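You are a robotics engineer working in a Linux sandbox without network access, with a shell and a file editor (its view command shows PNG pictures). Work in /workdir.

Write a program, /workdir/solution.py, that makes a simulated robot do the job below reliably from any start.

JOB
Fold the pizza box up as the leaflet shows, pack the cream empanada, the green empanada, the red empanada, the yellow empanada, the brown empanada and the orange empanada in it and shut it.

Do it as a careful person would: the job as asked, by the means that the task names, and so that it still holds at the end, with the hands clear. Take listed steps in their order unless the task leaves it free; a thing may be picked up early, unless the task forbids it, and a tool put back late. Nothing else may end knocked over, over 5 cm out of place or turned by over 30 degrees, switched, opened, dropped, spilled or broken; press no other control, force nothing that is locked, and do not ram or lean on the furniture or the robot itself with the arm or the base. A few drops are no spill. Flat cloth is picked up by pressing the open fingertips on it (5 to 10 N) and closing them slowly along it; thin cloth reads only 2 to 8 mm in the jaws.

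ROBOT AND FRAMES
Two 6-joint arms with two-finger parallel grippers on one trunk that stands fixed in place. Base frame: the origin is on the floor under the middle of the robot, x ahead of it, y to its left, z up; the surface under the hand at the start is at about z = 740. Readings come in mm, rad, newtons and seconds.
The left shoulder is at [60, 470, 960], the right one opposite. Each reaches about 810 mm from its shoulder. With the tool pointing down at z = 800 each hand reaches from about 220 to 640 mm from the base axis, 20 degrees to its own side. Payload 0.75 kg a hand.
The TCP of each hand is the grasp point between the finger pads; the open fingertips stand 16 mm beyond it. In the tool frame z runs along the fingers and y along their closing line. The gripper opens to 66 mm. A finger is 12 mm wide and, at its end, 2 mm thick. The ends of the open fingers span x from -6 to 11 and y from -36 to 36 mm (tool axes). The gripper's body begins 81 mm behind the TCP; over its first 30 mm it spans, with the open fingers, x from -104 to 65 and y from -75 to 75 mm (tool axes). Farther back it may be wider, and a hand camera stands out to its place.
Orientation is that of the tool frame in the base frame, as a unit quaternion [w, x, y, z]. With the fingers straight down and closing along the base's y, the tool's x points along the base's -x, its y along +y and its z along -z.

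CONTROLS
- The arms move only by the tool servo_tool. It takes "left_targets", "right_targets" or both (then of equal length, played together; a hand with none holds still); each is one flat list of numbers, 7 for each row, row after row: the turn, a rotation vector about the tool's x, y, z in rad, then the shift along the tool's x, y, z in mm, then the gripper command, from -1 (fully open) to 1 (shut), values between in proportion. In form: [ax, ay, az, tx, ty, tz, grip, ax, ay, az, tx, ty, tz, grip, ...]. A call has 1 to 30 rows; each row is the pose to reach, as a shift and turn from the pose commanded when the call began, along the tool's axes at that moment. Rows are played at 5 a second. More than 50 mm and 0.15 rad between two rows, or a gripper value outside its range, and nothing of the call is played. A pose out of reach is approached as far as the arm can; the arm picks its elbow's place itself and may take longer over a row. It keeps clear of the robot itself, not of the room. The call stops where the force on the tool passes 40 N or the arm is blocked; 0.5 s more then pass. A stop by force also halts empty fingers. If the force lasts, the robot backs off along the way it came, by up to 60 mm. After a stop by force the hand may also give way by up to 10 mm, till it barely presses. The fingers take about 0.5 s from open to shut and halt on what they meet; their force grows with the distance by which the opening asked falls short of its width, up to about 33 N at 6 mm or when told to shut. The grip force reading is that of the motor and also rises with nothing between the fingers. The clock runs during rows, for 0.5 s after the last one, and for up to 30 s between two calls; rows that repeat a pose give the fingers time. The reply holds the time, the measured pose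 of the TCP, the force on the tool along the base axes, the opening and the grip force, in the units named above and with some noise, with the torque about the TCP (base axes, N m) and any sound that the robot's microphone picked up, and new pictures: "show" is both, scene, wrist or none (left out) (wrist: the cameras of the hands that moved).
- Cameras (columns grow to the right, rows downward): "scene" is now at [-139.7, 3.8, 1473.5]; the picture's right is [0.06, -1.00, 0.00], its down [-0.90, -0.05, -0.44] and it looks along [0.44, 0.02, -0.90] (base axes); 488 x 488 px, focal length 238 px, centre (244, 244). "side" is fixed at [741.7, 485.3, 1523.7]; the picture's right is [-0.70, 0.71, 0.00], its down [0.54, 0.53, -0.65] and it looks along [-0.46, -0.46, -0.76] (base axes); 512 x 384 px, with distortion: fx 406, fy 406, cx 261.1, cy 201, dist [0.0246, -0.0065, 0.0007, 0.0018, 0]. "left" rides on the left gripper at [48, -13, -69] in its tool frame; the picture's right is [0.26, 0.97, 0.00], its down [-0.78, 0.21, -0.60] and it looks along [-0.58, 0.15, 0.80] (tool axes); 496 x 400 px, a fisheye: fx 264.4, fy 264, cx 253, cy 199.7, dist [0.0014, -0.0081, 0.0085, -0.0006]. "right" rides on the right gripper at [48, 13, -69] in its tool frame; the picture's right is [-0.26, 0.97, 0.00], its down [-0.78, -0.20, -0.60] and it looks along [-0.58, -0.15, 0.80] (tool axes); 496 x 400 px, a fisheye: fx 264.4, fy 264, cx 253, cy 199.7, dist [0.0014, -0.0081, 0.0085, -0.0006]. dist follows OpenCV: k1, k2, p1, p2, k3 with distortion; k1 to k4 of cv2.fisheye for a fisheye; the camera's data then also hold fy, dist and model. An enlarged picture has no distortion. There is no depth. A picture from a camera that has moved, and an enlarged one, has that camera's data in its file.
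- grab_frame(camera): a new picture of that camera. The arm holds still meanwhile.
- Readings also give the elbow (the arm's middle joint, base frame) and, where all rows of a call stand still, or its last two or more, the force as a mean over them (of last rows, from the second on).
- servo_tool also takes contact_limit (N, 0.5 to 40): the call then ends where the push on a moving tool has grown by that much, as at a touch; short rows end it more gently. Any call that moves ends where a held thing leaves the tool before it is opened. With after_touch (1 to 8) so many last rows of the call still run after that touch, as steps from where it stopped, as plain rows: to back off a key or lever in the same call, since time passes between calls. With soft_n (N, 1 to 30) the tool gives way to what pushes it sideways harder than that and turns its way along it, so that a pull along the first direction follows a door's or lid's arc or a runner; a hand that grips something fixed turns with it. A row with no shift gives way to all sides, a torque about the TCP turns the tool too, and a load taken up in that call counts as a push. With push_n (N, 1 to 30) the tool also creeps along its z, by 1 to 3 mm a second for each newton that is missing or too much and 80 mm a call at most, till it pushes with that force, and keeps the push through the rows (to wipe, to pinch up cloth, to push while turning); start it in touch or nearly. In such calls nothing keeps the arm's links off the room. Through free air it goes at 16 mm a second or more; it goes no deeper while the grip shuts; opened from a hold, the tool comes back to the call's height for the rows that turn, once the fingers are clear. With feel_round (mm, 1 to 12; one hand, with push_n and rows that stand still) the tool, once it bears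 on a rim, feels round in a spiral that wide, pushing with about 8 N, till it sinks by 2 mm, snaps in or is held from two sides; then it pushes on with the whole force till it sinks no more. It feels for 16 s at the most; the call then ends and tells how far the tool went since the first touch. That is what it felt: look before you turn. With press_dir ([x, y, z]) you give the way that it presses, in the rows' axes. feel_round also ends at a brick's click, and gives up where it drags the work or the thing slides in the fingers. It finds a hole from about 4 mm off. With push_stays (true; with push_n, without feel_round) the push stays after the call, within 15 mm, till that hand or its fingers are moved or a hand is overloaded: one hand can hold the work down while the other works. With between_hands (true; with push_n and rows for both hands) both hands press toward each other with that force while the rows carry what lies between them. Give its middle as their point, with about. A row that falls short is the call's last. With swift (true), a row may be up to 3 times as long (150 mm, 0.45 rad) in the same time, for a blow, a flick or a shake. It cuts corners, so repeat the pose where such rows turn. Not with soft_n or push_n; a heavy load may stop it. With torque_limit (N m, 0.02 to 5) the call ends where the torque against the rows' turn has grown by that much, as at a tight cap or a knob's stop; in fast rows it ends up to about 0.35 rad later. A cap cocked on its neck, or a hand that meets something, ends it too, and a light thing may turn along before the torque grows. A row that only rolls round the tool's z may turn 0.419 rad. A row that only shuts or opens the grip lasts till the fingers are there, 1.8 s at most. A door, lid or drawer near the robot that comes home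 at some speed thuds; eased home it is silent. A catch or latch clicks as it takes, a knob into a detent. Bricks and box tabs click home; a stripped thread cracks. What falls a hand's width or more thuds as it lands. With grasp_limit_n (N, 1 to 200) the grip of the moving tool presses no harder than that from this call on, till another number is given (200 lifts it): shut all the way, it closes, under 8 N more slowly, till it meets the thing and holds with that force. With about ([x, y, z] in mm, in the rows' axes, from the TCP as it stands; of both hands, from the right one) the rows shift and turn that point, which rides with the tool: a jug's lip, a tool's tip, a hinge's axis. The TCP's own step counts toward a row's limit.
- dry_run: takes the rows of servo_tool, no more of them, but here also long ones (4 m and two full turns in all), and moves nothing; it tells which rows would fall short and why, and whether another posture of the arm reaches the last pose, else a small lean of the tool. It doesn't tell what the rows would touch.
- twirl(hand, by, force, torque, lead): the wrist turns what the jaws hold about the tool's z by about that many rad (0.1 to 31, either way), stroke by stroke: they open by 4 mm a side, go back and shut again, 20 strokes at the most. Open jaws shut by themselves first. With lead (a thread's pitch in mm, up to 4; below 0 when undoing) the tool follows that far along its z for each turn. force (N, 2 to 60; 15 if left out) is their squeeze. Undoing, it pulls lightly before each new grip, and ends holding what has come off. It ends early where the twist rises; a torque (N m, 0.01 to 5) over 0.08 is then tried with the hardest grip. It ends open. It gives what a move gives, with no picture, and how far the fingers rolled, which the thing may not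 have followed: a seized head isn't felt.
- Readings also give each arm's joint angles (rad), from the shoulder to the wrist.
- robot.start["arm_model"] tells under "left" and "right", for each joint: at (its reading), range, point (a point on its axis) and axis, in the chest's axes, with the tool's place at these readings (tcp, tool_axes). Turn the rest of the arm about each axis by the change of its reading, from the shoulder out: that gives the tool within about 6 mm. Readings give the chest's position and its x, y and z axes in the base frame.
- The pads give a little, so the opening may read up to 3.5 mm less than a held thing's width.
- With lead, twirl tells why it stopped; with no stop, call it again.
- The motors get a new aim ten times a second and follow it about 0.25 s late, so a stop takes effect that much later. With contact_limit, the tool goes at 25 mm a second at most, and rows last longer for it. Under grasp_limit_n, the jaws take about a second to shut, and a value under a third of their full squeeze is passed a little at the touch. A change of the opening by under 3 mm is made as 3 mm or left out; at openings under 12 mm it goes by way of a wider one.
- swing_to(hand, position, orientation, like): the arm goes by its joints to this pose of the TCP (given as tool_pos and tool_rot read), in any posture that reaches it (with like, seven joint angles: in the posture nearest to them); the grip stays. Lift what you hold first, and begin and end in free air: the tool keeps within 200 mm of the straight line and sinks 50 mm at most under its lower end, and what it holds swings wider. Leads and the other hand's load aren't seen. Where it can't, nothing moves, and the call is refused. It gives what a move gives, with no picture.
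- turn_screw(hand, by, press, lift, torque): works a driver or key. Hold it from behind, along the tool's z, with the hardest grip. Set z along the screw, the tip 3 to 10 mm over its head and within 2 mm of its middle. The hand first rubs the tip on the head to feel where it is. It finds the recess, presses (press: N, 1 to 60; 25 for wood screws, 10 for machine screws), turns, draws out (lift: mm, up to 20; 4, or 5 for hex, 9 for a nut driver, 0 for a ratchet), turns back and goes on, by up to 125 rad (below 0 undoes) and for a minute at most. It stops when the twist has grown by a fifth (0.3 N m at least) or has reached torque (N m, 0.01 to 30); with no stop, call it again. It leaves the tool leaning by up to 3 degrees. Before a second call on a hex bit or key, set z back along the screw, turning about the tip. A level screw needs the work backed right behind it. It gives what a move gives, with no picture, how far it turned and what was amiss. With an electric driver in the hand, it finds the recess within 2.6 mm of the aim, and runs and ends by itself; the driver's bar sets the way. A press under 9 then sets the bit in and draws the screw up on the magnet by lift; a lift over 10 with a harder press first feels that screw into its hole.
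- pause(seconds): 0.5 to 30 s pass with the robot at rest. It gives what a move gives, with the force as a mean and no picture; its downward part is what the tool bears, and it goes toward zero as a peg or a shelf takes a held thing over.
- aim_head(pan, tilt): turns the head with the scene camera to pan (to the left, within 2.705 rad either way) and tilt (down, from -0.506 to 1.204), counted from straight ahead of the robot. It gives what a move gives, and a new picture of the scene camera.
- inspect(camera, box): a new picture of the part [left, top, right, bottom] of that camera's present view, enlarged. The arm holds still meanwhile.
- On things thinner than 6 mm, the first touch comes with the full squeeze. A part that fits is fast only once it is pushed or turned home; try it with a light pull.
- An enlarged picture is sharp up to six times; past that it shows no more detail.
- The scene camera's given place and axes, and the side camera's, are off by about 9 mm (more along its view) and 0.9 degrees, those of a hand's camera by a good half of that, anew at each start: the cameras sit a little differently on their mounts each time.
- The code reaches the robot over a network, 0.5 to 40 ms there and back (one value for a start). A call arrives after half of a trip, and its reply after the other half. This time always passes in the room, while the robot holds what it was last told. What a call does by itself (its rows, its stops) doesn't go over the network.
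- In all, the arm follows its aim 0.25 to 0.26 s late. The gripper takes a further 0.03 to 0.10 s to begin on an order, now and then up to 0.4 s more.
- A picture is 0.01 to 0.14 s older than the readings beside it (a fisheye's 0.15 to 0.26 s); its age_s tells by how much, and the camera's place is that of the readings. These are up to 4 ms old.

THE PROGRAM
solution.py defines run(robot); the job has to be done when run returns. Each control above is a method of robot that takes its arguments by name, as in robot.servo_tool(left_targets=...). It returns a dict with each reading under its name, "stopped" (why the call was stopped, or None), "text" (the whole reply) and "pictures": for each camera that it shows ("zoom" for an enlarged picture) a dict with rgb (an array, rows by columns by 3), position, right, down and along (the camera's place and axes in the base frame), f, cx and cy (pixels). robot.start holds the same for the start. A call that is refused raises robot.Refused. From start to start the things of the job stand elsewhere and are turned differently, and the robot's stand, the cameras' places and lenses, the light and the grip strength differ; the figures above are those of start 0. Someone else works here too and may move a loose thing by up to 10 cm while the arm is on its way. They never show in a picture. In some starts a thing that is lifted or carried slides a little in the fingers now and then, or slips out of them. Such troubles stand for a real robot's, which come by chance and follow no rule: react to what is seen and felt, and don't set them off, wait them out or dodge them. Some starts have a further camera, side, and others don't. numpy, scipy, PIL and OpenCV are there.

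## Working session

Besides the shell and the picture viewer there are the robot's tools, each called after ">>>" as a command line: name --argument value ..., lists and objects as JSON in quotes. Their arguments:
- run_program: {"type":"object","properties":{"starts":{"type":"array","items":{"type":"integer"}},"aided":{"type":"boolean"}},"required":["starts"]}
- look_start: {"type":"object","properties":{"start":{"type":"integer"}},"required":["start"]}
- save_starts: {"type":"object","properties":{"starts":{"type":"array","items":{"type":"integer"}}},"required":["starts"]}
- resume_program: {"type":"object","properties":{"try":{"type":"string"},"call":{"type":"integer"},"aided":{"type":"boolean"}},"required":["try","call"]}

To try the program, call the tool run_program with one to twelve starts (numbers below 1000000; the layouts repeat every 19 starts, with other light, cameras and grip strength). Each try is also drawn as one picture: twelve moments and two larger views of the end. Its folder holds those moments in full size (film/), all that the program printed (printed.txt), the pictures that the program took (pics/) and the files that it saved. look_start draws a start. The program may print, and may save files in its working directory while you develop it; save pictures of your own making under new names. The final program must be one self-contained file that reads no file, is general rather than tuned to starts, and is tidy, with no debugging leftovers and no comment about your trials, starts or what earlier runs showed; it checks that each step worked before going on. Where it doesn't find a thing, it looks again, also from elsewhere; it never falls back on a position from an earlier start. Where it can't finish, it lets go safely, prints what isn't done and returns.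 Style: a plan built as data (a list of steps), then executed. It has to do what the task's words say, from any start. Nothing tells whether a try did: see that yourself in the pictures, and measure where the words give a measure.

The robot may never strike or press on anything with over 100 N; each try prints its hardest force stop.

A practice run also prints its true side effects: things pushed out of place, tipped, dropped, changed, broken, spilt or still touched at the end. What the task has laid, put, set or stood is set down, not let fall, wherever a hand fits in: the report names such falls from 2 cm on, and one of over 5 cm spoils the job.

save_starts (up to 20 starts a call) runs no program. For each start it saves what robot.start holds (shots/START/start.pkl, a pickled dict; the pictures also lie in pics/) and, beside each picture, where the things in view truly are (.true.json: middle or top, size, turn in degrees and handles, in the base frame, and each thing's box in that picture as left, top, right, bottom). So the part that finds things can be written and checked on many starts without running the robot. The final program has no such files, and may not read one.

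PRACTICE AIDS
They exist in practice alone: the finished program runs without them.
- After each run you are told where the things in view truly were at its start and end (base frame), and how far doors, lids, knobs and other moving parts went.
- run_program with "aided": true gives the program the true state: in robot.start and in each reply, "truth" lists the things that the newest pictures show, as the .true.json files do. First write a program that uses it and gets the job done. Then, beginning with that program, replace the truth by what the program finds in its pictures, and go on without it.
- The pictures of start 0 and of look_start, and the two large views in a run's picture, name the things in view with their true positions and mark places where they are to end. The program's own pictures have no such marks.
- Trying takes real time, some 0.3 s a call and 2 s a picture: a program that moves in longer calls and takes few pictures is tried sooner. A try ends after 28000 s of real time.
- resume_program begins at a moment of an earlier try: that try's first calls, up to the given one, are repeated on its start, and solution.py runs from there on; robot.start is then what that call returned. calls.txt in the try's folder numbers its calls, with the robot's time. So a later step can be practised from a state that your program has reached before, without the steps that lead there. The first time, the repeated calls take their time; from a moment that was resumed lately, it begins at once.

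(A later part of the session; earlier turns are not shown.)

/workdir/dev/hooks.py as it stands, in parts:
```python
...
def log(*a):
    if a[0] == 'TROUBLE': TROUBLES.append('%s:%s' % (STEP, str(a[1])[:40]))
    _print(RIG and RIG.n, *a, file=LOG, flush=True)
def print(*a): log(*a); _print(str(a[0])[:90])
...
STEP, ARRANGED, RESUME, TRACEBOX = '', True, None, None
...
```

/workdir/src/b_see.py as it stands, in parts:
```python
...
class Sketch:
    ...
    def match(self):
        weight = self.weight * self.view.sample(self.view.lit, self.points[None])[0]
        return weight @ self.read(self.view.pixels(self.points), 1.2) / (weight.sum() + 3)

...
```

```bash
cd /workdir && cat > dev/s.py <<'E'
#!/usr/bin/env python3
"""s.py RUN : one line per step"""
import sys,glob,re
for d in sorted(glob.glob('/workdir/runs/%s*'%sys.argv[1])):
    out=''
    for l in open(d+'/log.txt'):
        m=re.match(r'(\d+) STEP (.*?) (\d?) sim (\d+)',l)
        if m: out+=' | %s%s@%s'%(''.join(w[0] for w in m[2].split() if w!='the'),m[3],m[1]); continue
        m=re.match(r'\d+ ([a-z ]+?) (c |flatten|land|w\d).*=> (-?\d+)',l)
        if m: out+=' %s%s'%({'c ':'s','flatten':'f','land':''}.get(m[2],'b'),m[3])
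        elif 'TROUBLE' in l: out+=' T<%s>'%l.split('TROUBLE')[1].strip()[4:26]
        elif 'passed its limit' in l: out+='!'
        elif 'out of reach' in l: out+='R'
        elif 'BAD' in l: out+='?'
        elif 'WEAK' in l: out+='w'
        elif ' END ' in l or 'ENOUGH' in l or 'Error' in l: out+=' '+l.strip()[:60]
    print(d.split('/')[-1],out)
E
python3 dev/s.py 117
```

```text
117_start21  | fb@2 | dbcos@16 | lfbe@16 s11 s28 | sfs@85 s36 | rfs@115 s29! f50 f53 f59 f66 f72 | lnfe@214 s17 | sns@244 s29 | rns@272 s24 f32 f46 f58 f58 f61 T<near side does not sta> | rns1@365ww f67 f71 | tnfei@416 76 | tnbei@467 74 | tfbei@483ww 72 | tffei@517ww 71 | ciw@596ww s1 s1 s1 s1 s1 s1 T<inner does not stay up> | ciw1@775ww! s1 s1! s1 s18 s34 f64 T<inner does not stay up> | ciw2@955ww f82 | rfw@1017 s1 s2 s2 s3 s3 s2 T<front does not stay up> | rfw1@1173ww s2 s3 s3 s3 s2 s2 T<front does not stay up> | rfw2@1345ww s1 s1 s1 s1 s1 s1 T<front does not stay up> | rfw3@1519ww s1 s2 s2 s2 s1 s1 T<front does not stay up> 1707 END sim 2297 real 3514 [298 -467 -2 t0] fs=73 ns=72 inn
117_start24  | fb@2 | dbcos@16 | lfbe@16 s15 | sfs@46 s28 | rfs@73 s29 f55 f73 | lnfe@124R s17 | sns@153 s26 | rns@181 s28 f66 f79 | tnfei@233ww T<box is not where it wa> | tnfei1@248wwww T<box is not to be seen> | tnfei2@257wwww T<box is not to be seen> | tnfei3@264wwww T<box is not to be seen> 272 END sim 360 real 660 [363 -303 -101 t0] fs=74 ns=79' bac
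117_start26  | fb@2 | dbcos@16 | lfbe@16ww s20 | sfs@63 s35 | rfs@90 s32 f66! f66! f66! f63! f66 T<far side does not stay> | rfs1@181! f66! f66 f76 | lnfe@227 s15 | sns@270 s34 | rns@297 s33! f33 f46 f68 f74 | tnfei@378 75 | tnbei@394 75 | tfbei@410 75 | tffei@436 73 | ciw@464 s17 s50 f81 | rfw@530 s11 s17 s22 f49 | rfwo@614?!!!ww T<box is not where it wa> | rfwo1@714www T<box is not where it wa> | rfwo2@727ww T<box is not where it wa> | rfwo3@736ww T<box is not where it wa> 748 END sim 1037 real 1655 [-364 -283 -111 t179] fs=63' ns=7
117_start28  | fb@2 | dbcos@16 | lfbe@16 s23 | sfs@45 s34 | rfs@74 s29! f62! f62! f62! f62! f62 T<far side does not stay> | rfs1@168! f47! f62! f62! f62! f46! f62 T<far side does not stay> | rfs2@251! f62! f61! f59! f61! f61! f62 T<far side does not stay> | rfs3@336! f61 f73 | lnfe@369ww s10 s20 | sns@452 s34 | rns@481 s30! f47 f57 f67 f76 | tnfei@562 76 | tnbei@577 76 | tfbei@606 73 | tffei@622 70 | ciw@638 s17 s31 f74 f86 | rfw@714 s11 s20 s20 s29 f48 | rfwo@820?!! T<front wall has not loc> | rfwo1@960??wwRRwwww?!!? T<front wall has not loc> | rfwo2@1132??wwwwRRRR?RRR? T<front wall has not loc> | rfwo3@1275?wwww T<box is not where it wa> 1354 END sim 1777 real 2844 [318 -279 -3 t0] fs=74 ns=73 fro
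117_start30  | fb@2 | dbcos@15 | lfbe@15 s17 | sfs@46 s30 | rfs@75 s25!? f31 f61 f74 | lnfe@140 s15 | sns@183 s28 | rns@210 s33 f67 f77 | tnfei@263 73 | tnbei@278ww 77 | tfbei@337 75 | tffei@353 70 | ciw@369 s19 s32 f74 f88 | rfw@448 s19 s36 f46 | rfwo@512ww?!!Rww T<box is not where it wa> | rfwo1@630 T<ound no way there; not> | rfwo2@631 T<ound no way there; not> | rfwo3@632 T<ound no way there; not>
117_start33  | fb@2 | dbcos@16 T<sheet still lies on th> | dbcos1@49 T<sheet still lies on th> | dbcos2@84 T<sheet still lies on th> | dbcos3@118 T<sheet still lies on th> 153 END sim 164 real 313 [348 -302 -22 t0]
117_start34  | fb@2 | dbcos@16 | lfbe@16 s18 | sfs@58 s30 | rfs@86 s32! f40 f58 f72 | lnfe@150 s17 | sns@179 s31 | rns@207 s34 f62 f71 | tnfei@261w T<box is not where it wa> | tnfei1@269ww 73 | tnbei@309 78 | tfbei@325 74 | tffei@341 74 | ciw@357 s18 s28 f62 f84 | rfw@435 s9 s14 s23 f47 | rfwo@523ww? T<front wall does not ro> | rfwo1@657??!ww T<box is not where it wa> | rfwo2@772?ww T<box is not where it wa> | rfwo3@784ww T<box is not where it wa> 796 END sim 1052 real 1699 [452 -322 10 t0] fs=59 ns=68 fron
117_start35  | fb@2 | dbcos@16 | lfbe@16 s12 s22 | sfs@69 s33 | rfs@98 s26 f56 f71 | lnfe@151 s14 | sns@180! s26 | rns@209 s28! f54! f66 f75 | tnfei@274 71 | tnbei@289ww 74 | tfbei@334 71 | tffei@350 74 | ciw@366 s4 s16 s45 f77 f88 | rfw@477 s9? s29 f45 | rfwo@539!!!! T<front wall has not loc> | rfwo1@649R??ww!!ww T<box is not where it wa> | rfwo2@793w?wwww T<box is not where it wa> | rfwo3@825 T<box could not be slid > 906 END sim 1188 real 1911 [451 -391 -1 t0] fs=57 ns=73 fron
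```

```bash
cd /workdir && cat > dev/l.sh <<'E'
#!/bin/sh
# l.sh RUN from to [width]
awk -v a=$2 -v b=$3 '$1>=a && $1<=b' /workdir/runs/$1*/log.txt | sed 's/  */ /g; s/\. / /g; s/\.\]/]/g; s/\[ /[/g; s/(the readings are.*//; s/stopped in row/row/; s/the force on the tool passed its//' | cut -c1-${4:-190}
E
sh dev/l.sh 117_start26 614 700; echo; sh dev/l.sh 117_start34 560 657 | grep -v track
```

```text
614 look right 0.62 [-1.8 -1.8 -0.8] [0.2 -0.7 -1.7]
614 measure top 22/2 front 46/53 inner 63/72
614 front flatten to 105 d8 w29/31 g0 F-0,27 => 49 [403 -255 11 t0] fs=68 ns=69 front=53 inner=72 ffe=73 nfe=76 fbe=73' nbe=74
614 STEP roll the front wall over sim 901 real 1391 [403 -255 11 t0] fs=68 ns=69 front=53 inner=72 ffe=73 nfe=76 fbe=73 nbe=74
614 arranged [403.6 -255.5 10.9] strain 2.0 crowd 0.0
616 track 0.58 [402 -256] 11 err [-1.2 -0.6] 0.2
618 look right 0.61 [-1 0.1 -1.5] [-0.5 -1.2 -2 ]
620 > press r [-36 -106 18] w6 g0 F[-0 0 2] [403 -255 11 t0] front=53 inner=72 ffe=73' nfe=76 fs=68 ns=69 
625 > bear r [-35 -107 1] w6 g0 F[5 3 8] [403 -255 11 t0] front=53 inner=72 ffe=73' nfe=76 fs=68 ns=69 
627 > bear r [-36 -107 1] w5 g0 F[4 3 18] [403 -255 11 t0] front=52 inner=72 ffe=73' nfe=76 fs=68 ns=69 
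629 > bear r [-36 -107 1] w5 g0 F[6 4 21] [403 -255 11 t0] front=52 inner=72 ffe=73' nfe=76 fs=68 ns=69 
631 > bear r [-36 -107 1] w4 g0 F[6 4 29] [403 -255 11 t0] front=52 inner=72 ffe=73' nfe=76 fs=68 ns=69 
634 track 0.55 [402 -256] 11 err [-1 -1] 0.1
636 look left 0.58 [3.5 2.2 0.5] [-1 1.8 2.6]
638 > stand_wall l [-45 56 38] w66 g0 F[-2 5 1] [403 -255 11 t0] front=50 inner=75 ffe=73' nfe=76 fs=68 ns=69 
640 > stand_wall l [-49 13 33] w66 g0 F[-2 10 2] [402 -255 11 t0] front=75 inner=78 ffe=85 nfe=84 fs=68' ns=69 
642 > hold l [-49 12 35] w56 g29 F[1 -3 3] [402 -256 11 t0] front=77 top=-8 inner=85 ffe=85 nfe=84 fs=68' ns=70 
644 > hold l [-50 15 34] w55 g25 F[-1 -2 6] [402 -256 11 t0] front=71 top=-8 inner=92 ffe=82 nfe=82 fs=68' ns=70 
646 > hold l [-49 16 34] w54 g29 F[-7 14 15] [402 -256 11 t0] front=70 top=-9 inner=95 ffe=82 nfe=82 fs=68' ns=70 
648 > hold l [-49 13 32] w54 g30 F[-9 17 18] [402 -256 11 t0] front=73 top=-10 inner=96 ffe=86 nfe=86 fs=68' ns=70 
650 > lift r [-37 -108 10] w6 g0 F[2 1 -2] [399 -265 7 t0] front=70 top=-8 inner=96 ffe=86' nfe=84 fs=71 ns=71 
652 > lift r [-34 -107 99] w6 g0 F[0 -1 -2] [399 -265 7 t0] front=70 top=-8 inner=96 ffe=83 nfe=83 fs=71 ns=71 
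654 track 0.68 [397 -267] 7 err [-1.6 -0.5] 0.3
656 look right 0.67 [-0.8 -1.8 -0.9] [-0.3 -1.1 -2.4]
656 measure front 43/68 BAD top 24/-8 inner 63/98 ffe 82/82 nfe 78/82
658 > turn_down r [63 -30 87] w46 g0 F[-4 -3 1] [399 -267 7 t0] front=67 top=-8 inner=100 ffe=81 nfe=81 fs=73 ns=73 
660 > turn_down r [58 -26 51] w45 g0 F[-2 -2 12] [399 -267 7 t0] front=66 top=-8 inner=101 ffe=81 nfe=81 fs=74 ns=74 
662 > back_wall l [-51 18 27] w66 g0 F[-3 6 1] [397 -285 7 t0] front=46 inner=83 ffe=73 nfe=76 fs=74 ns=74 
664 > turn_down r [47 -19 24] w46 g0 F[0 -1 1] [397 -287 7 t0] front=45 inner=82 ffe=73 nfe=76 fs=74 ns=74 
666 > pinch r [66 -15 21] w16 g27 F[-5 -6 8] [407 -287 6 t0] front=65 inner=53 ffe=78 nfe=80 fs=66 ns=72 
669 > over_ridge l [-46 -9 82] w12 g31 F[-8 16 17] [418 -279 9 t0] front=90 inner=-10 ffe=90 nfe=90 fs=63 ns=72 
670 ! row 4 (left hand):  limit at 40 N 
671 > over_ridge l [-44 -16 82] w12 g30 F[-1 3 5] [422 -287 9 t0] front=90 inner=-11 ffe=89 nfe=90 fs=63 ns=72 STOP
673 > bear l [-44 -15 82] w12 g31 F[-2 4 32] [421 -288 8 t0] front=88 inner=-11 ffe=89 nfe=89 fs=63 ns=72 
675 > bear l [-44 -15 82] w11 g31 F[-3 8 36] [421 -288 8 t0] front=89 inner=-12 ffe=89 nfe=89 fs=63 ns=72 
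677 > ease r [74 -46 27] w21 g31 F[9 10 -6] [410 -303 2 t2] front=90 inner=-29 ffe=90 nfe=90 fs=63 ns=72 
679 > pinch r [75 -52 23] w32 g26 F[-12 -12 6] [410 -309 2 t0] front=90 inner=-47 ffe=90 nfe=90 fs=64 ns=72 
682 > seat r [67 -65 31] w35 g31 F[-2 7 2] [397 -316 -4 t3] front=90 inner=-38 ffe=90 nfe=90 fs=64 ns=72 
684 > bear l [-49 -19 76] w3 g31 F[1 -9 30] [397 -316 -4 t3] front=90 inner=-38 ffe=90 nfe=90 fs=63 ns=72 
686 > bear l [-49 -19 76] w3 g31 F[0 -4 35] [396 -316 -4 t3] front=90 inner=-38 ffe=90 nfe=90 fs=63 ns=72 
688 > ease r [65 -70 35] w34 g30 F[-2 6 -10] [393 -319 -5 t4] front=90 inner=-40 ffe=90 nfe=90 fs=63 ns=72 
690 > pinch r [73 -54 24] w30 g28 F[-14 -13 7] [406 -310 1 t0] front=90 inner=-45 ffe=90 nfe=90 fs=63 ns=72 
692 ! row 2 (left hand):  limit at 41 N 
693 > seat r [72 -55 25] w25 g24 F[-4 -3 1] [406 -310 0 t0] front=90 inner=-39 ffe=90 nfe=90 fs=63 ns=72 STOP
695 > bear l [-45 -18 74] w4 g31 F[1 -7 -2] [406 -310 0 t0] front=90 inner=-38 ffe=90 nfe=90 fs=63 ns=72 
697 > bear l [-45 -18 74] w4 g31 F[-3 6 10] [405 -309 0 t0] front=90 inner=-38 ffe=90 nfe=90 fs=63 ns=72 
699 > bear l [-43 -23 74] w4 g31 F[-7 14 22] [408 -313 0 t0] front=90 inner=-37 ffe=90 nfe=90 fs=63 ns=72 

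565 arranged [395.8 -317.1 -3.5] strain 11.8 crowd 0.4
569 look right 0.63 [1.2 2.1 1.6] [2.5 0.6 -3 ]
571 > press r [-37 -106 19] w6 g0 F[1 0 1] [399 -319 -4 t0] front=51 top=4 inner=66 ffe=74' nfe=74 fs=71 ns=69 
576 > bear r [-35 -106 0] w5 g0 F[4 3 7] [400 -318 -4 t0] front=51 top=4 inner=66 ffe=74' nfe=74 fs=71 ns=69 
578 > bear r [-36 -107 0] w4 g0 F[4 3 13] [400 -318 -4 t0] front=51 top=4 inner=66 ffe=74' nfe=74 fs=71 ns=69 
580 > bear r [-35 -107 -0] w4 g0 F[4 2 27] [400 -318 -4 t0] front=51 top=4 inner=66 ffe=74' nfe=74 fs=71 ns=69 
585 look left 0.53 [-13.6 -11.6 -11.3] [1.8 -0.2 -0.4]
587 > stand_wall l [-42 57 40] w66 g0 F[-2 4 3] [400 -318 -4 t0] front=50 top=4 inner=66 ffe=74' nfe=74 fs=71 ns=69 
589 > stand_wall l [-48 12 34] w66 g0 F[-4 11 4] [400 -318 -4 t0] front=87 top=3 inner=70 ffe=74' nfe=100 fs=71 ns=69 
591 > hold l [-46 9 23] w66 g1 F[-3 13 9] [399 -318 -4 t0] front=95 top=3 inner=68 ffe=74' nfe=111 fs=72 ns=70 
593 > hold l [-46 10 22] w66 g0 F[4 -4 4] [399 -318 -4 t0] front=95 top=3 inner=69 ffe=74' nfe=111 fs=72 ns=71 
595 > hold l [-46 11 22] w66 g0 F[3 -4 6] [399 -318 -4 t0] front=94 top=3 inner=71 ffe=74' nfe=110 fs=72 ns=71 
597 > hold l [-47 10 21] w66 g0 F[-2 3 10] [399 -318 -4 t0] front=94 top=3 inner=71 ffe=74' nfe=112 fs=73 ns=71 
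599 > lift r [-38 -107 11] w6 g0 F[2 0 -4] [399 -318 -4 t0] front=94 top=3 inner=74 ffe=74' nfe=112 fs=74 ns=72 
601 > lift r [-34 -106 101] w6 g0 F[0 0 -2] [399 -318 -4 t0] front=94 top=3 inner=74 ffe=109 nfe=112 fs=74 ns=72 
605 look right 0.62 [-0.2 0 0.7] [2.3 -0.4 -3.1]
605 measure front 93/94 top 2/3 inner 77/77 ffe 91/109 BAD nfe 112/113
607 > turn_down r [61 -30 85] w46 g0 F[-4 -2 0] [399 -318 -4 t0] front=93 top=4 inner=79 ffe=109 nfe=114 fs=75 ns=74 
609 > turn_down r [59 -31 55] w47 g2 F[-5 -4 17] [399 -318 -4 t0] front=93 top=4 inner=80 ffe=109 nfe=114 fs=76 ns=75 
611 > back_wall l [-47 10 17] w66 g0 F[-3 9 4] [400 -319 -4 t0] front=93 top=4 inner=82 ffe=110 nfe=115 fs=76 ns=76 
613 > turn_down r [59 -30 54] w44 g2 F[0 -4 14] [400 -319 -4 t0] front=92 top=4 inner=83 ffe=109 nfe=114 fs=77 ns=76 
615 > turn_down r [59 -30 53] w44 g3 F[-1 -6 19] [400 -319 -4 t0] front=92 top=4 inner=85 ffe=109 nfe=114 fs=78 ns=77 
617 > turn_down r [60 -30 53] w45 g4 F[0 -9 26] [400 -319 -4 t0] front=92 top=4 inner=86 ffe=110 nfe=115 fs=78 ns=78 
619 > turn_down r [60 -32 51] w44 g2 F[-1 -3 27] [400 -319 -4 t0] front=94 top=5 inner=86 ffe=112 nfe=118 fs=80 ns=80 
621 > turn_down r [59 -31 51] w45 g6 F[-5 -14 30] [400 -319 -4 t0] front=93 top=6 inner=86 ffe=112 nfe=118 fs=80 ns=80 
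623 > turn_down r [60 -32 50] w44 g0 F[-1 -1 27] [400 -319 -4 t0] front=93 top=8 inner=86 ffe=113 nfe=119 fs=81 ns=81 
625 > turn_down r [60 -31 50] w45 g5 F[-4 -13 29] [400 -319 -4 t0] front=93 top=7 inner=88 ffe=112 nfe=118 fs=81 ns=82 
627 > turn_down r [59 -31 49] w44 g2 F[-4 -6 28] [400 -319 -4 t0] front=93 top=7 inner=89 ffe=112 nfe=118 fs=82 ns=82 
629 > free_ears r [60 -70 27] w64 g0 F[-3 0 2] [395 -329 -4 t0] front=79 top=6 inner=90 ffe=87 nfe=94 fs=78 ns=77 
631 > free_ears r [63 -68 85] w64 g0 F[3 1 -2] [406 -326 3 t0] front=74 top=6 inner=90 ffe=85 nfe=86 fs=77 ns=77 
633 > turn_down r [64 -32 86] w46 g0 F[-4 -2 -0] [406 -326 3 t0] front=73 top=6 inner=90 ffe=85 nfe=86 fs=77 ns=77 
635 > turn_down r [59 -30 58] w47 g3 F[-4 -4 20] [406 -326 3 t0] front=74 top=6 inner=92 ffe=86 nfe=87 fs=78 ns=78 
637 > back_wall l [-51 1 22] w66 g0 F[-4 8 4] [406 -326 3 t0] front=74 top=6 inner=94 ffe=86 nfe=87 fs=78 ns=78 
639 > turn_down r [59 -30 56] w44 g1 F[3 -2 9] [407 -326 3 t0] front=74 top=6 inner=95 ffe=86 nfe=86 fs=79 ns=79 
641 > turn_down r [59 -30 55] w44 g3 F[2 -6 15] [407 -326 3 t0] front=74 top=6 inner=97 ffe=86 nfe=87 fs=80 ns=80 
643 > turn_down r [58 -30 49] w44 g3 F[-1 -8 23] [407 -326 3 t0] front=74 top=6 inner=103 ffe=87 nfe=87 fs=83 ns=83 
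645 > turn_down r [59 -29 49] w44 g4 F[-1 -4 28] [407 -326 3 t1] front=74 top=6 inner=104 ffe=87 nfe=87 fs=84 ns=84 
647 > turn_down r [59 -28 49] w44 g3 F[-3 -12 28] [407 -326 3 t2] front=74 top=6 inner=106 ffe=87 nfe=87 fs=84 ns=84 
649 > turn_down r [59 -27 48] w44 g3 F[-1 0 28] [407 -326 4 t3] front=74 top=6 inner=106 ffe=87 nfe=87 fs=84 ns=84 
651 > turn_down r [59 -26 48] w44 g3 F[-3 -13 27] [407 -325 4 t4] front=74 top=6 inner=107 ffe=87 nfe=87 fs=85 ns=85 
653 > turn_down r [59 -25 48] w44 g3 F[-0 -4 26] [408 -325 4 t5] front=74 top=6 inner=108 ffe=88 nfe=88 fs=86 ns=86 
653 TROUBLE the front wall does not roll over the ears
655 > withdraw r [58 -35 125] w58 g0 F[-0 0 -3] [407 -328 6 t0] front=62 top=5 inner=95 ffe=81 nfe=81 fs=77 ns=77 
657 > withdraw l [-69 65 61] w66 g0 F[3 -6 -2] [406 -331 7 t0] front=46 top=4 inner=79 ffe=74 nfe=74 fs=75 ns=73 
657 STEP roll the front wall over 1 sim 904 real 1441 [406 -331 7 t0] fs=75 ns=73 front=46 top=4 inner=79 ffe=74 nfe=74 fbe=72 nbe=76
```

```bash
cd /workdir && f() { sh dev/l.sh "$@" | grep -E " > |TROUB" | grep -vE "bear r|press r|lift r" | sed -E 's/ \[[0-9]+ -[0-9]+ -?[0-9]+ t([0-9]+)\]/ t\1/; s/front=/F/; s/top=/T/; s/inner=/I/; s/ffe=/e/; s/ nfe=/,/; s/fs=/s/; s/ ns=/,/; s/ > / /'; }; f 117_start28 840 945; echo; f 117_start30 540 585; echo; f 117_start35 560 600
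```

```text
866 stand_wall l [-43 57 36] w66 g0 F[-1 2 3] t0 F47 I72 e73',77 s74,72 
868 stand_wall l [-49 10 33] w66 g0 F[-1 7 2] t0 F79 I80 e73',86 s71,72 
870 hold l [-52 9 23] w57 g1 F[-0 2 3] t0 F78 I78 e73',85 s71,72 
872 hold l [-52 11 22] w57 g3 F[-0 -2 6] t0 F77 I80 e73',85 s71,72 
874 hold l [-52 10 21] w57 g3 F[-2 2 8] t0 F78 I81 e73',86 s72,72 
876 hold l [-53 10 20] w57 g3 F[-1 1 9] t0 F78 I82 e73',86 s72,72 
886 turn_down r [61 -29 84] w46 g0 F[-4 -4 0] t0 F76 I88 e86,85 s74,75 
888 turn_down r [59 -30 63] w47 g3 F[-5 -6 23] t0 F75 I91 e86,85 s75,76 
890 back_wall l [-50 9 16] w66 g0 F[-2 5 2] t0 F76 I93 e87,86 s76,76 
892 turn_down r [59 -29 60] w44 g2 F[1 -1 10] t0 F75 I95 e87,85 s77,77 
894 turn_down r [59 -29 59] w44 g2 F[2 -2 14] t0 F75 I96 e87,86 s78,78 
896 turn_down r [59 -29 57] w45 g4 F[2 -7 20] t0 F75 I98 e87,86 s79,79 
898 turn_down r [58 -30 52] w44 g2 F[2 -2 23] t0 F75 T3 I103 e87,86 s82,82 
900 turn_down r [59 -29 52] w44 g2 F[-4 -11 29] t1 F75 T3 I104 e87,87 s82,82 
902 turn_down r [59 -28 51] w44 g2 F[-4 -2 28] t2 F75 T3 I105 e87,87 s83,83 
904 turn_down r [59 -27 51] w44 g2 F[-4 -15 28] t3 F75 T3 I106 e87,87 s83,83 
906 turn_down r [59 -26 51] w44 g2 F[0 -2 28] t3 F75 T3 I107 e87,87 s84,84 
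908 free_ears r [62 -69 27] w66 g0 F[-2 -1 2] t0 F54 I86 e77,79 s76,78 
910 free_ears r [61 -70 83] w66 g0 F[4 2 -1] t1 F41 I76 e71,77 s75,78 
912 turn_down r [64 -30 85] w45 g0 F[-4 -4 0] t1 F41 I76 e71,77 s75,78 
914 turn_down r [56 -28 46] w45 g1 F[-0 -1 3] t0 F40 I100 e71,77 s74,78 
916 back_wall l [-51 5 14] w66 g0 F[-2 4 1] t0 F39 I100 e71,77 s74,78 
918 turn_down r [53 -23 35] w45 g0 F[2 1 5] t3 F27 I110 e71,77 s74,78 
920 pinch r [63 -10 19] w13 g0 F[-1 -1 1] t0 F26 I71 e42,76 s60,78 STOP
923 over_ridge l [-47 -13 60] w0 g22 F[-1 4 2] t0 F26 I72 e42,76 s60,78 
925 over_ridge l [-48 -11 36] w0 g22 F[-1 4 3] t0 F26 I76 e42,76 s60,78 
927 bear l [-55 5 -5] w0 g22 F[-1 3 11] t0 F26 I76 e42,76 s60,78 
929 bear l [-55 5 -5] w0 g22 F[-4 15 32] t0 F26 I76 e42,76 s60,78 
931 ease r [65 -10 24] w13 g0 F[3 3 -2] t0 F31 I75 e47,76 s60,78 
933 pinch r [70 -6 30] w12 g21 F[0 -1 5] t0 F41 T6 I60 e54,76 s56,78 
936 seat r [65 -1 40] w5 g30 F[-4 -4 1] t0 F55 I45 e68,78 s59,76 
938 bear l [-55 3 -5] w0 g22 F[-6 14 16] t0 F55 I44 e68,78 s59,76 STOP
940 ease r [66 -10 52] w14 g0 F[-3 -4 -1] t0 F45 I64 e70,77 s60,76 
942 pinch r [69 -12 33] w15 g18 F[-5 -6 4] t0 F48 T3 I60 e63,77 s58,76 
945 seat r [66 -9 46] w4 g30 F[-4 -3 1] t1 F59 T2 I40 e71,78 s59,74 

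554 stand_wall l [-43 57 37] w66 g0 F[-0 4 1] t0 F50 T3 I72 e72,75 s68',70 
556 stand_wall l [-47 9 33] w66 g0 F[-1 9 3] t0 F78 I77 e90,88 s68',70 
558 hold l [-49 12 37] w54 g21 F[2 -4 1] t0 F75 T-4 I85 e85,84 s68',70 
560 hold l [-50 18 35] w53 g21 F[-1 -2 4] t0 F68 T-5 I93 e81,81 s68',71 
562 hold l [-50 15 34] w53 g22 F[-6 11 14] t0 F71 T-8 I96 e85,85 s68',71 
564 hold l [-50 14 33] w53 g22 F[-5 11 14] t0 F72 T-8 I96 e86,86 s68',71 
574 turn_down r [59 -28 84] w46 g0 F[-4 -4 0] t0 F69 T-7 I99 e85,85 s73,73 
576 turn_down r [57 -27 50] w46 g0 F[-2 -0 8] t0 F68 T-7 I100 e84,84 s73,73 
578 back_wall l [-49 12 32] w66 g0 F[-1 5 1] t1 F52 I87 e75,75 s73,74 
580 turn_down r [50 -25 28] w43 g0 F[-1 -2 1] t0 F52 I87 e75,75 s73,74 
582 pinch r [69 -9 22] w7 g13 F[-3 -6 6] t0 F83 T-2 I26 e86,87 s66,73 
585 over_ridge l [-44 -15 80] w15 g23 F[-9 16 20] t0 F90 I-9 e90,90 s66,73 

577 stand_wall l [-45 56 36] w66 g0 F[-0 4 2] t0 F44 T4 I78 e73,72 s69',72 
579 stand_wall l [-48 11 34] w66 g0 F[-2 8 2] t0 F71 T3 I80 e83,82 s69',71 
581 hold l [-50 13 37] w54 g26 F[-1 0 2] t0 F69 T-8 I95 e81,81 s69',72 
583 hold l [-51 15 36] w53 g31 F[-4 3 3] t0 F66 T-10 I99 e80,80 s69',72 
585 hold l [-51 15 36] w53 g30 F[-4 9 13] t0 F66 T-9 I100 e80,80 s69',72 
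587 hold l [-50 14 36] w53 g30 F[-6 14 16] t0 F67 T-9 I100 e82,82 s69',71 
597 turn_down r [61 -30 84] w46 g0 F[-3 -3 1] t0 F62 T-8 I104 e80,80 s74,74 
599 turn_down r [58 -27 49] w46 g0 F[1 1 5] t0 F62 T-8 I104 e80,80 s74,74 
```

```bash
cd /workdir && for s in 21 26 28 35; do grep -E "side flatten|passed its" runs/117_start$s/log.txt | awk '$1<420' | sed 's/(the readings are.*//; s/stopped in row/row/; s/(right hand): the force on the tool passed its limit//; s/  */ /g; s/side flatten to //' | cut -c1-110 | head -11; echo; done; sed -n '110,116p' runs/117_start28/calls.txt | cut -c1-150
```

```text
153 ! row 1 at 40 N 
158 far 156 d16 w22/7 g27 F-7,34 => 50 [434 -405 11 t0] fs=53 fbe=28
171 far 156 d26 w20/12 g23 F-4,34 => 53 [427 -396 5 t0] fs=57 fbe=26
184 far 156 d28 w17/13 g22 F-1,33 => 59 [423 -390 1 t0] fs=62 fbe=24
199 far 156 d32 w12/14 g0 F5,22 => 66 [421 -388 1 t0] fs=69 fbe=12
214 far 156 d36 w16/16 g3 F4,20 => 72 [437 -393 0 t0] fs=75 fbe=11
313 near 156 d15 w37/7 g24 F14,36 => 32 [464 -396 4 t0] fs=74 ns=31 nfe=19 fbe=11'
325 near 156 d18 w21/21 g6 F-4,5 => 46 [458 -404 1 t0] fs=74 ns=46 nfe=19 fbe=11'
337 near 156 d24 w12/11 g6 F8,18 => 58 [471 -407 -3 t0] fs=74 ns=59 nfe=18 fbe=11'
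351 near 156 d31 w15/14 g5 F7,13 => 58 [473 -406 -6 t0] fs=74 ns=58 nfe=17 fbe=11'
365 near 156 d31 w14/14 g2 F9,16 => 61 [479 -401 -6 t0] fs=74 ns=61 nfe=17 fbe=11'

133 far 156 d18 w6/8 g0 F5,24 => 66 [384 -278 14 t0] fs=68 fbe=10 nbe=2'
139 ! row 13 at 50 N 
145 far 156 d36 w40/40 g0 F-2,0 => 66 [364 -287 18 t0] fs=68 fbe=10 nbe=2
151 ! row 12 at 48 N 
157 far 164 d36 w41/41 g0 F-2,-0 => 66 [367 -281 18 t0] fs=68 fbe=10
163 ! row 12 at 49 N 
169 far 165 d36 w40/40 g1 F-0,2 => 63 [389 -269 16 t0] fs=65 fbe=10
175 ! row 13 at 50 N 
181 far 165 d34 w39/39 g1 F0,4 => 66 [387 -269 16 t0] fs=68 fbe=10
197 ! row 14 at 47 N 
203 far 156 d36 w40/40 g1 F1,2 => 66 [360 -286 20 t0] fs=68 fbe=10

110 ! row 25 at 40 N 
118 far 156 d16 w7/7 g3 F0,-1 => 62 [349 -314 37 t0] fs=64 fbe=12
124 ! row 12 at 47 N 
130 far 156 d33 w41/41 g1 F0,3 => 62 [336 -320 40 t0] fs=64 fbe=12
137 ! row 13 at 44 N 
143 far 156 d34 w42/42 g1 F1,3 => 62 [336 -318 40 t0] fs=64 fbe=12
150 ! row 11 at 46 N 
156 far 164 d34 w42/42 g1 F1,2 => 62 [339 -315 40 t0] fs=64 fbe=12
162 ! row 11 at 49 N 
168 far 165 d34 w41/41 g1 F1,2 => 62 [337 -314 40 t0] fs=64 fbe=12
183 ! row 13 at 46 N 

139 far 156 d15 w8/7 g15 F1,29 => 56 [367 -297 -26 t0] fs=60 fbe=21
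151 far 156 d30 w16/13 g7 F8,20 => 71 [378 -296 -22 t0] fs=73 fbe=10
204 ! row 2 at 48 N 
243 ! row 22 at 40 N 
249 near 156 d16 w12/12 g4 F1,4 => 54 [392 -325 -26 t0] fs=72 ns=54 nfe=17 fbe=10'
256 ! row 2 at 49 N 
261 near 156 d29 w13/13 g12 F7,36 => 66 [402 -331 -28 t0] fs=72 ns=68 fbe=10'
274 near 156 d37 w13/13 g3 F-1,7 => 75 [410 -332 -28 t0] fs=72 ns=76 nfe=-2 fbe=10' nbe=-6

110 153.0 s servo_tool
111 153.9 s servo_tool
112 158.0 s servo_tool
113 158.9 s servo_tool
114 159.8 s swing_to
115 160.5 s servo_tool
116 160.5 s inspect
```

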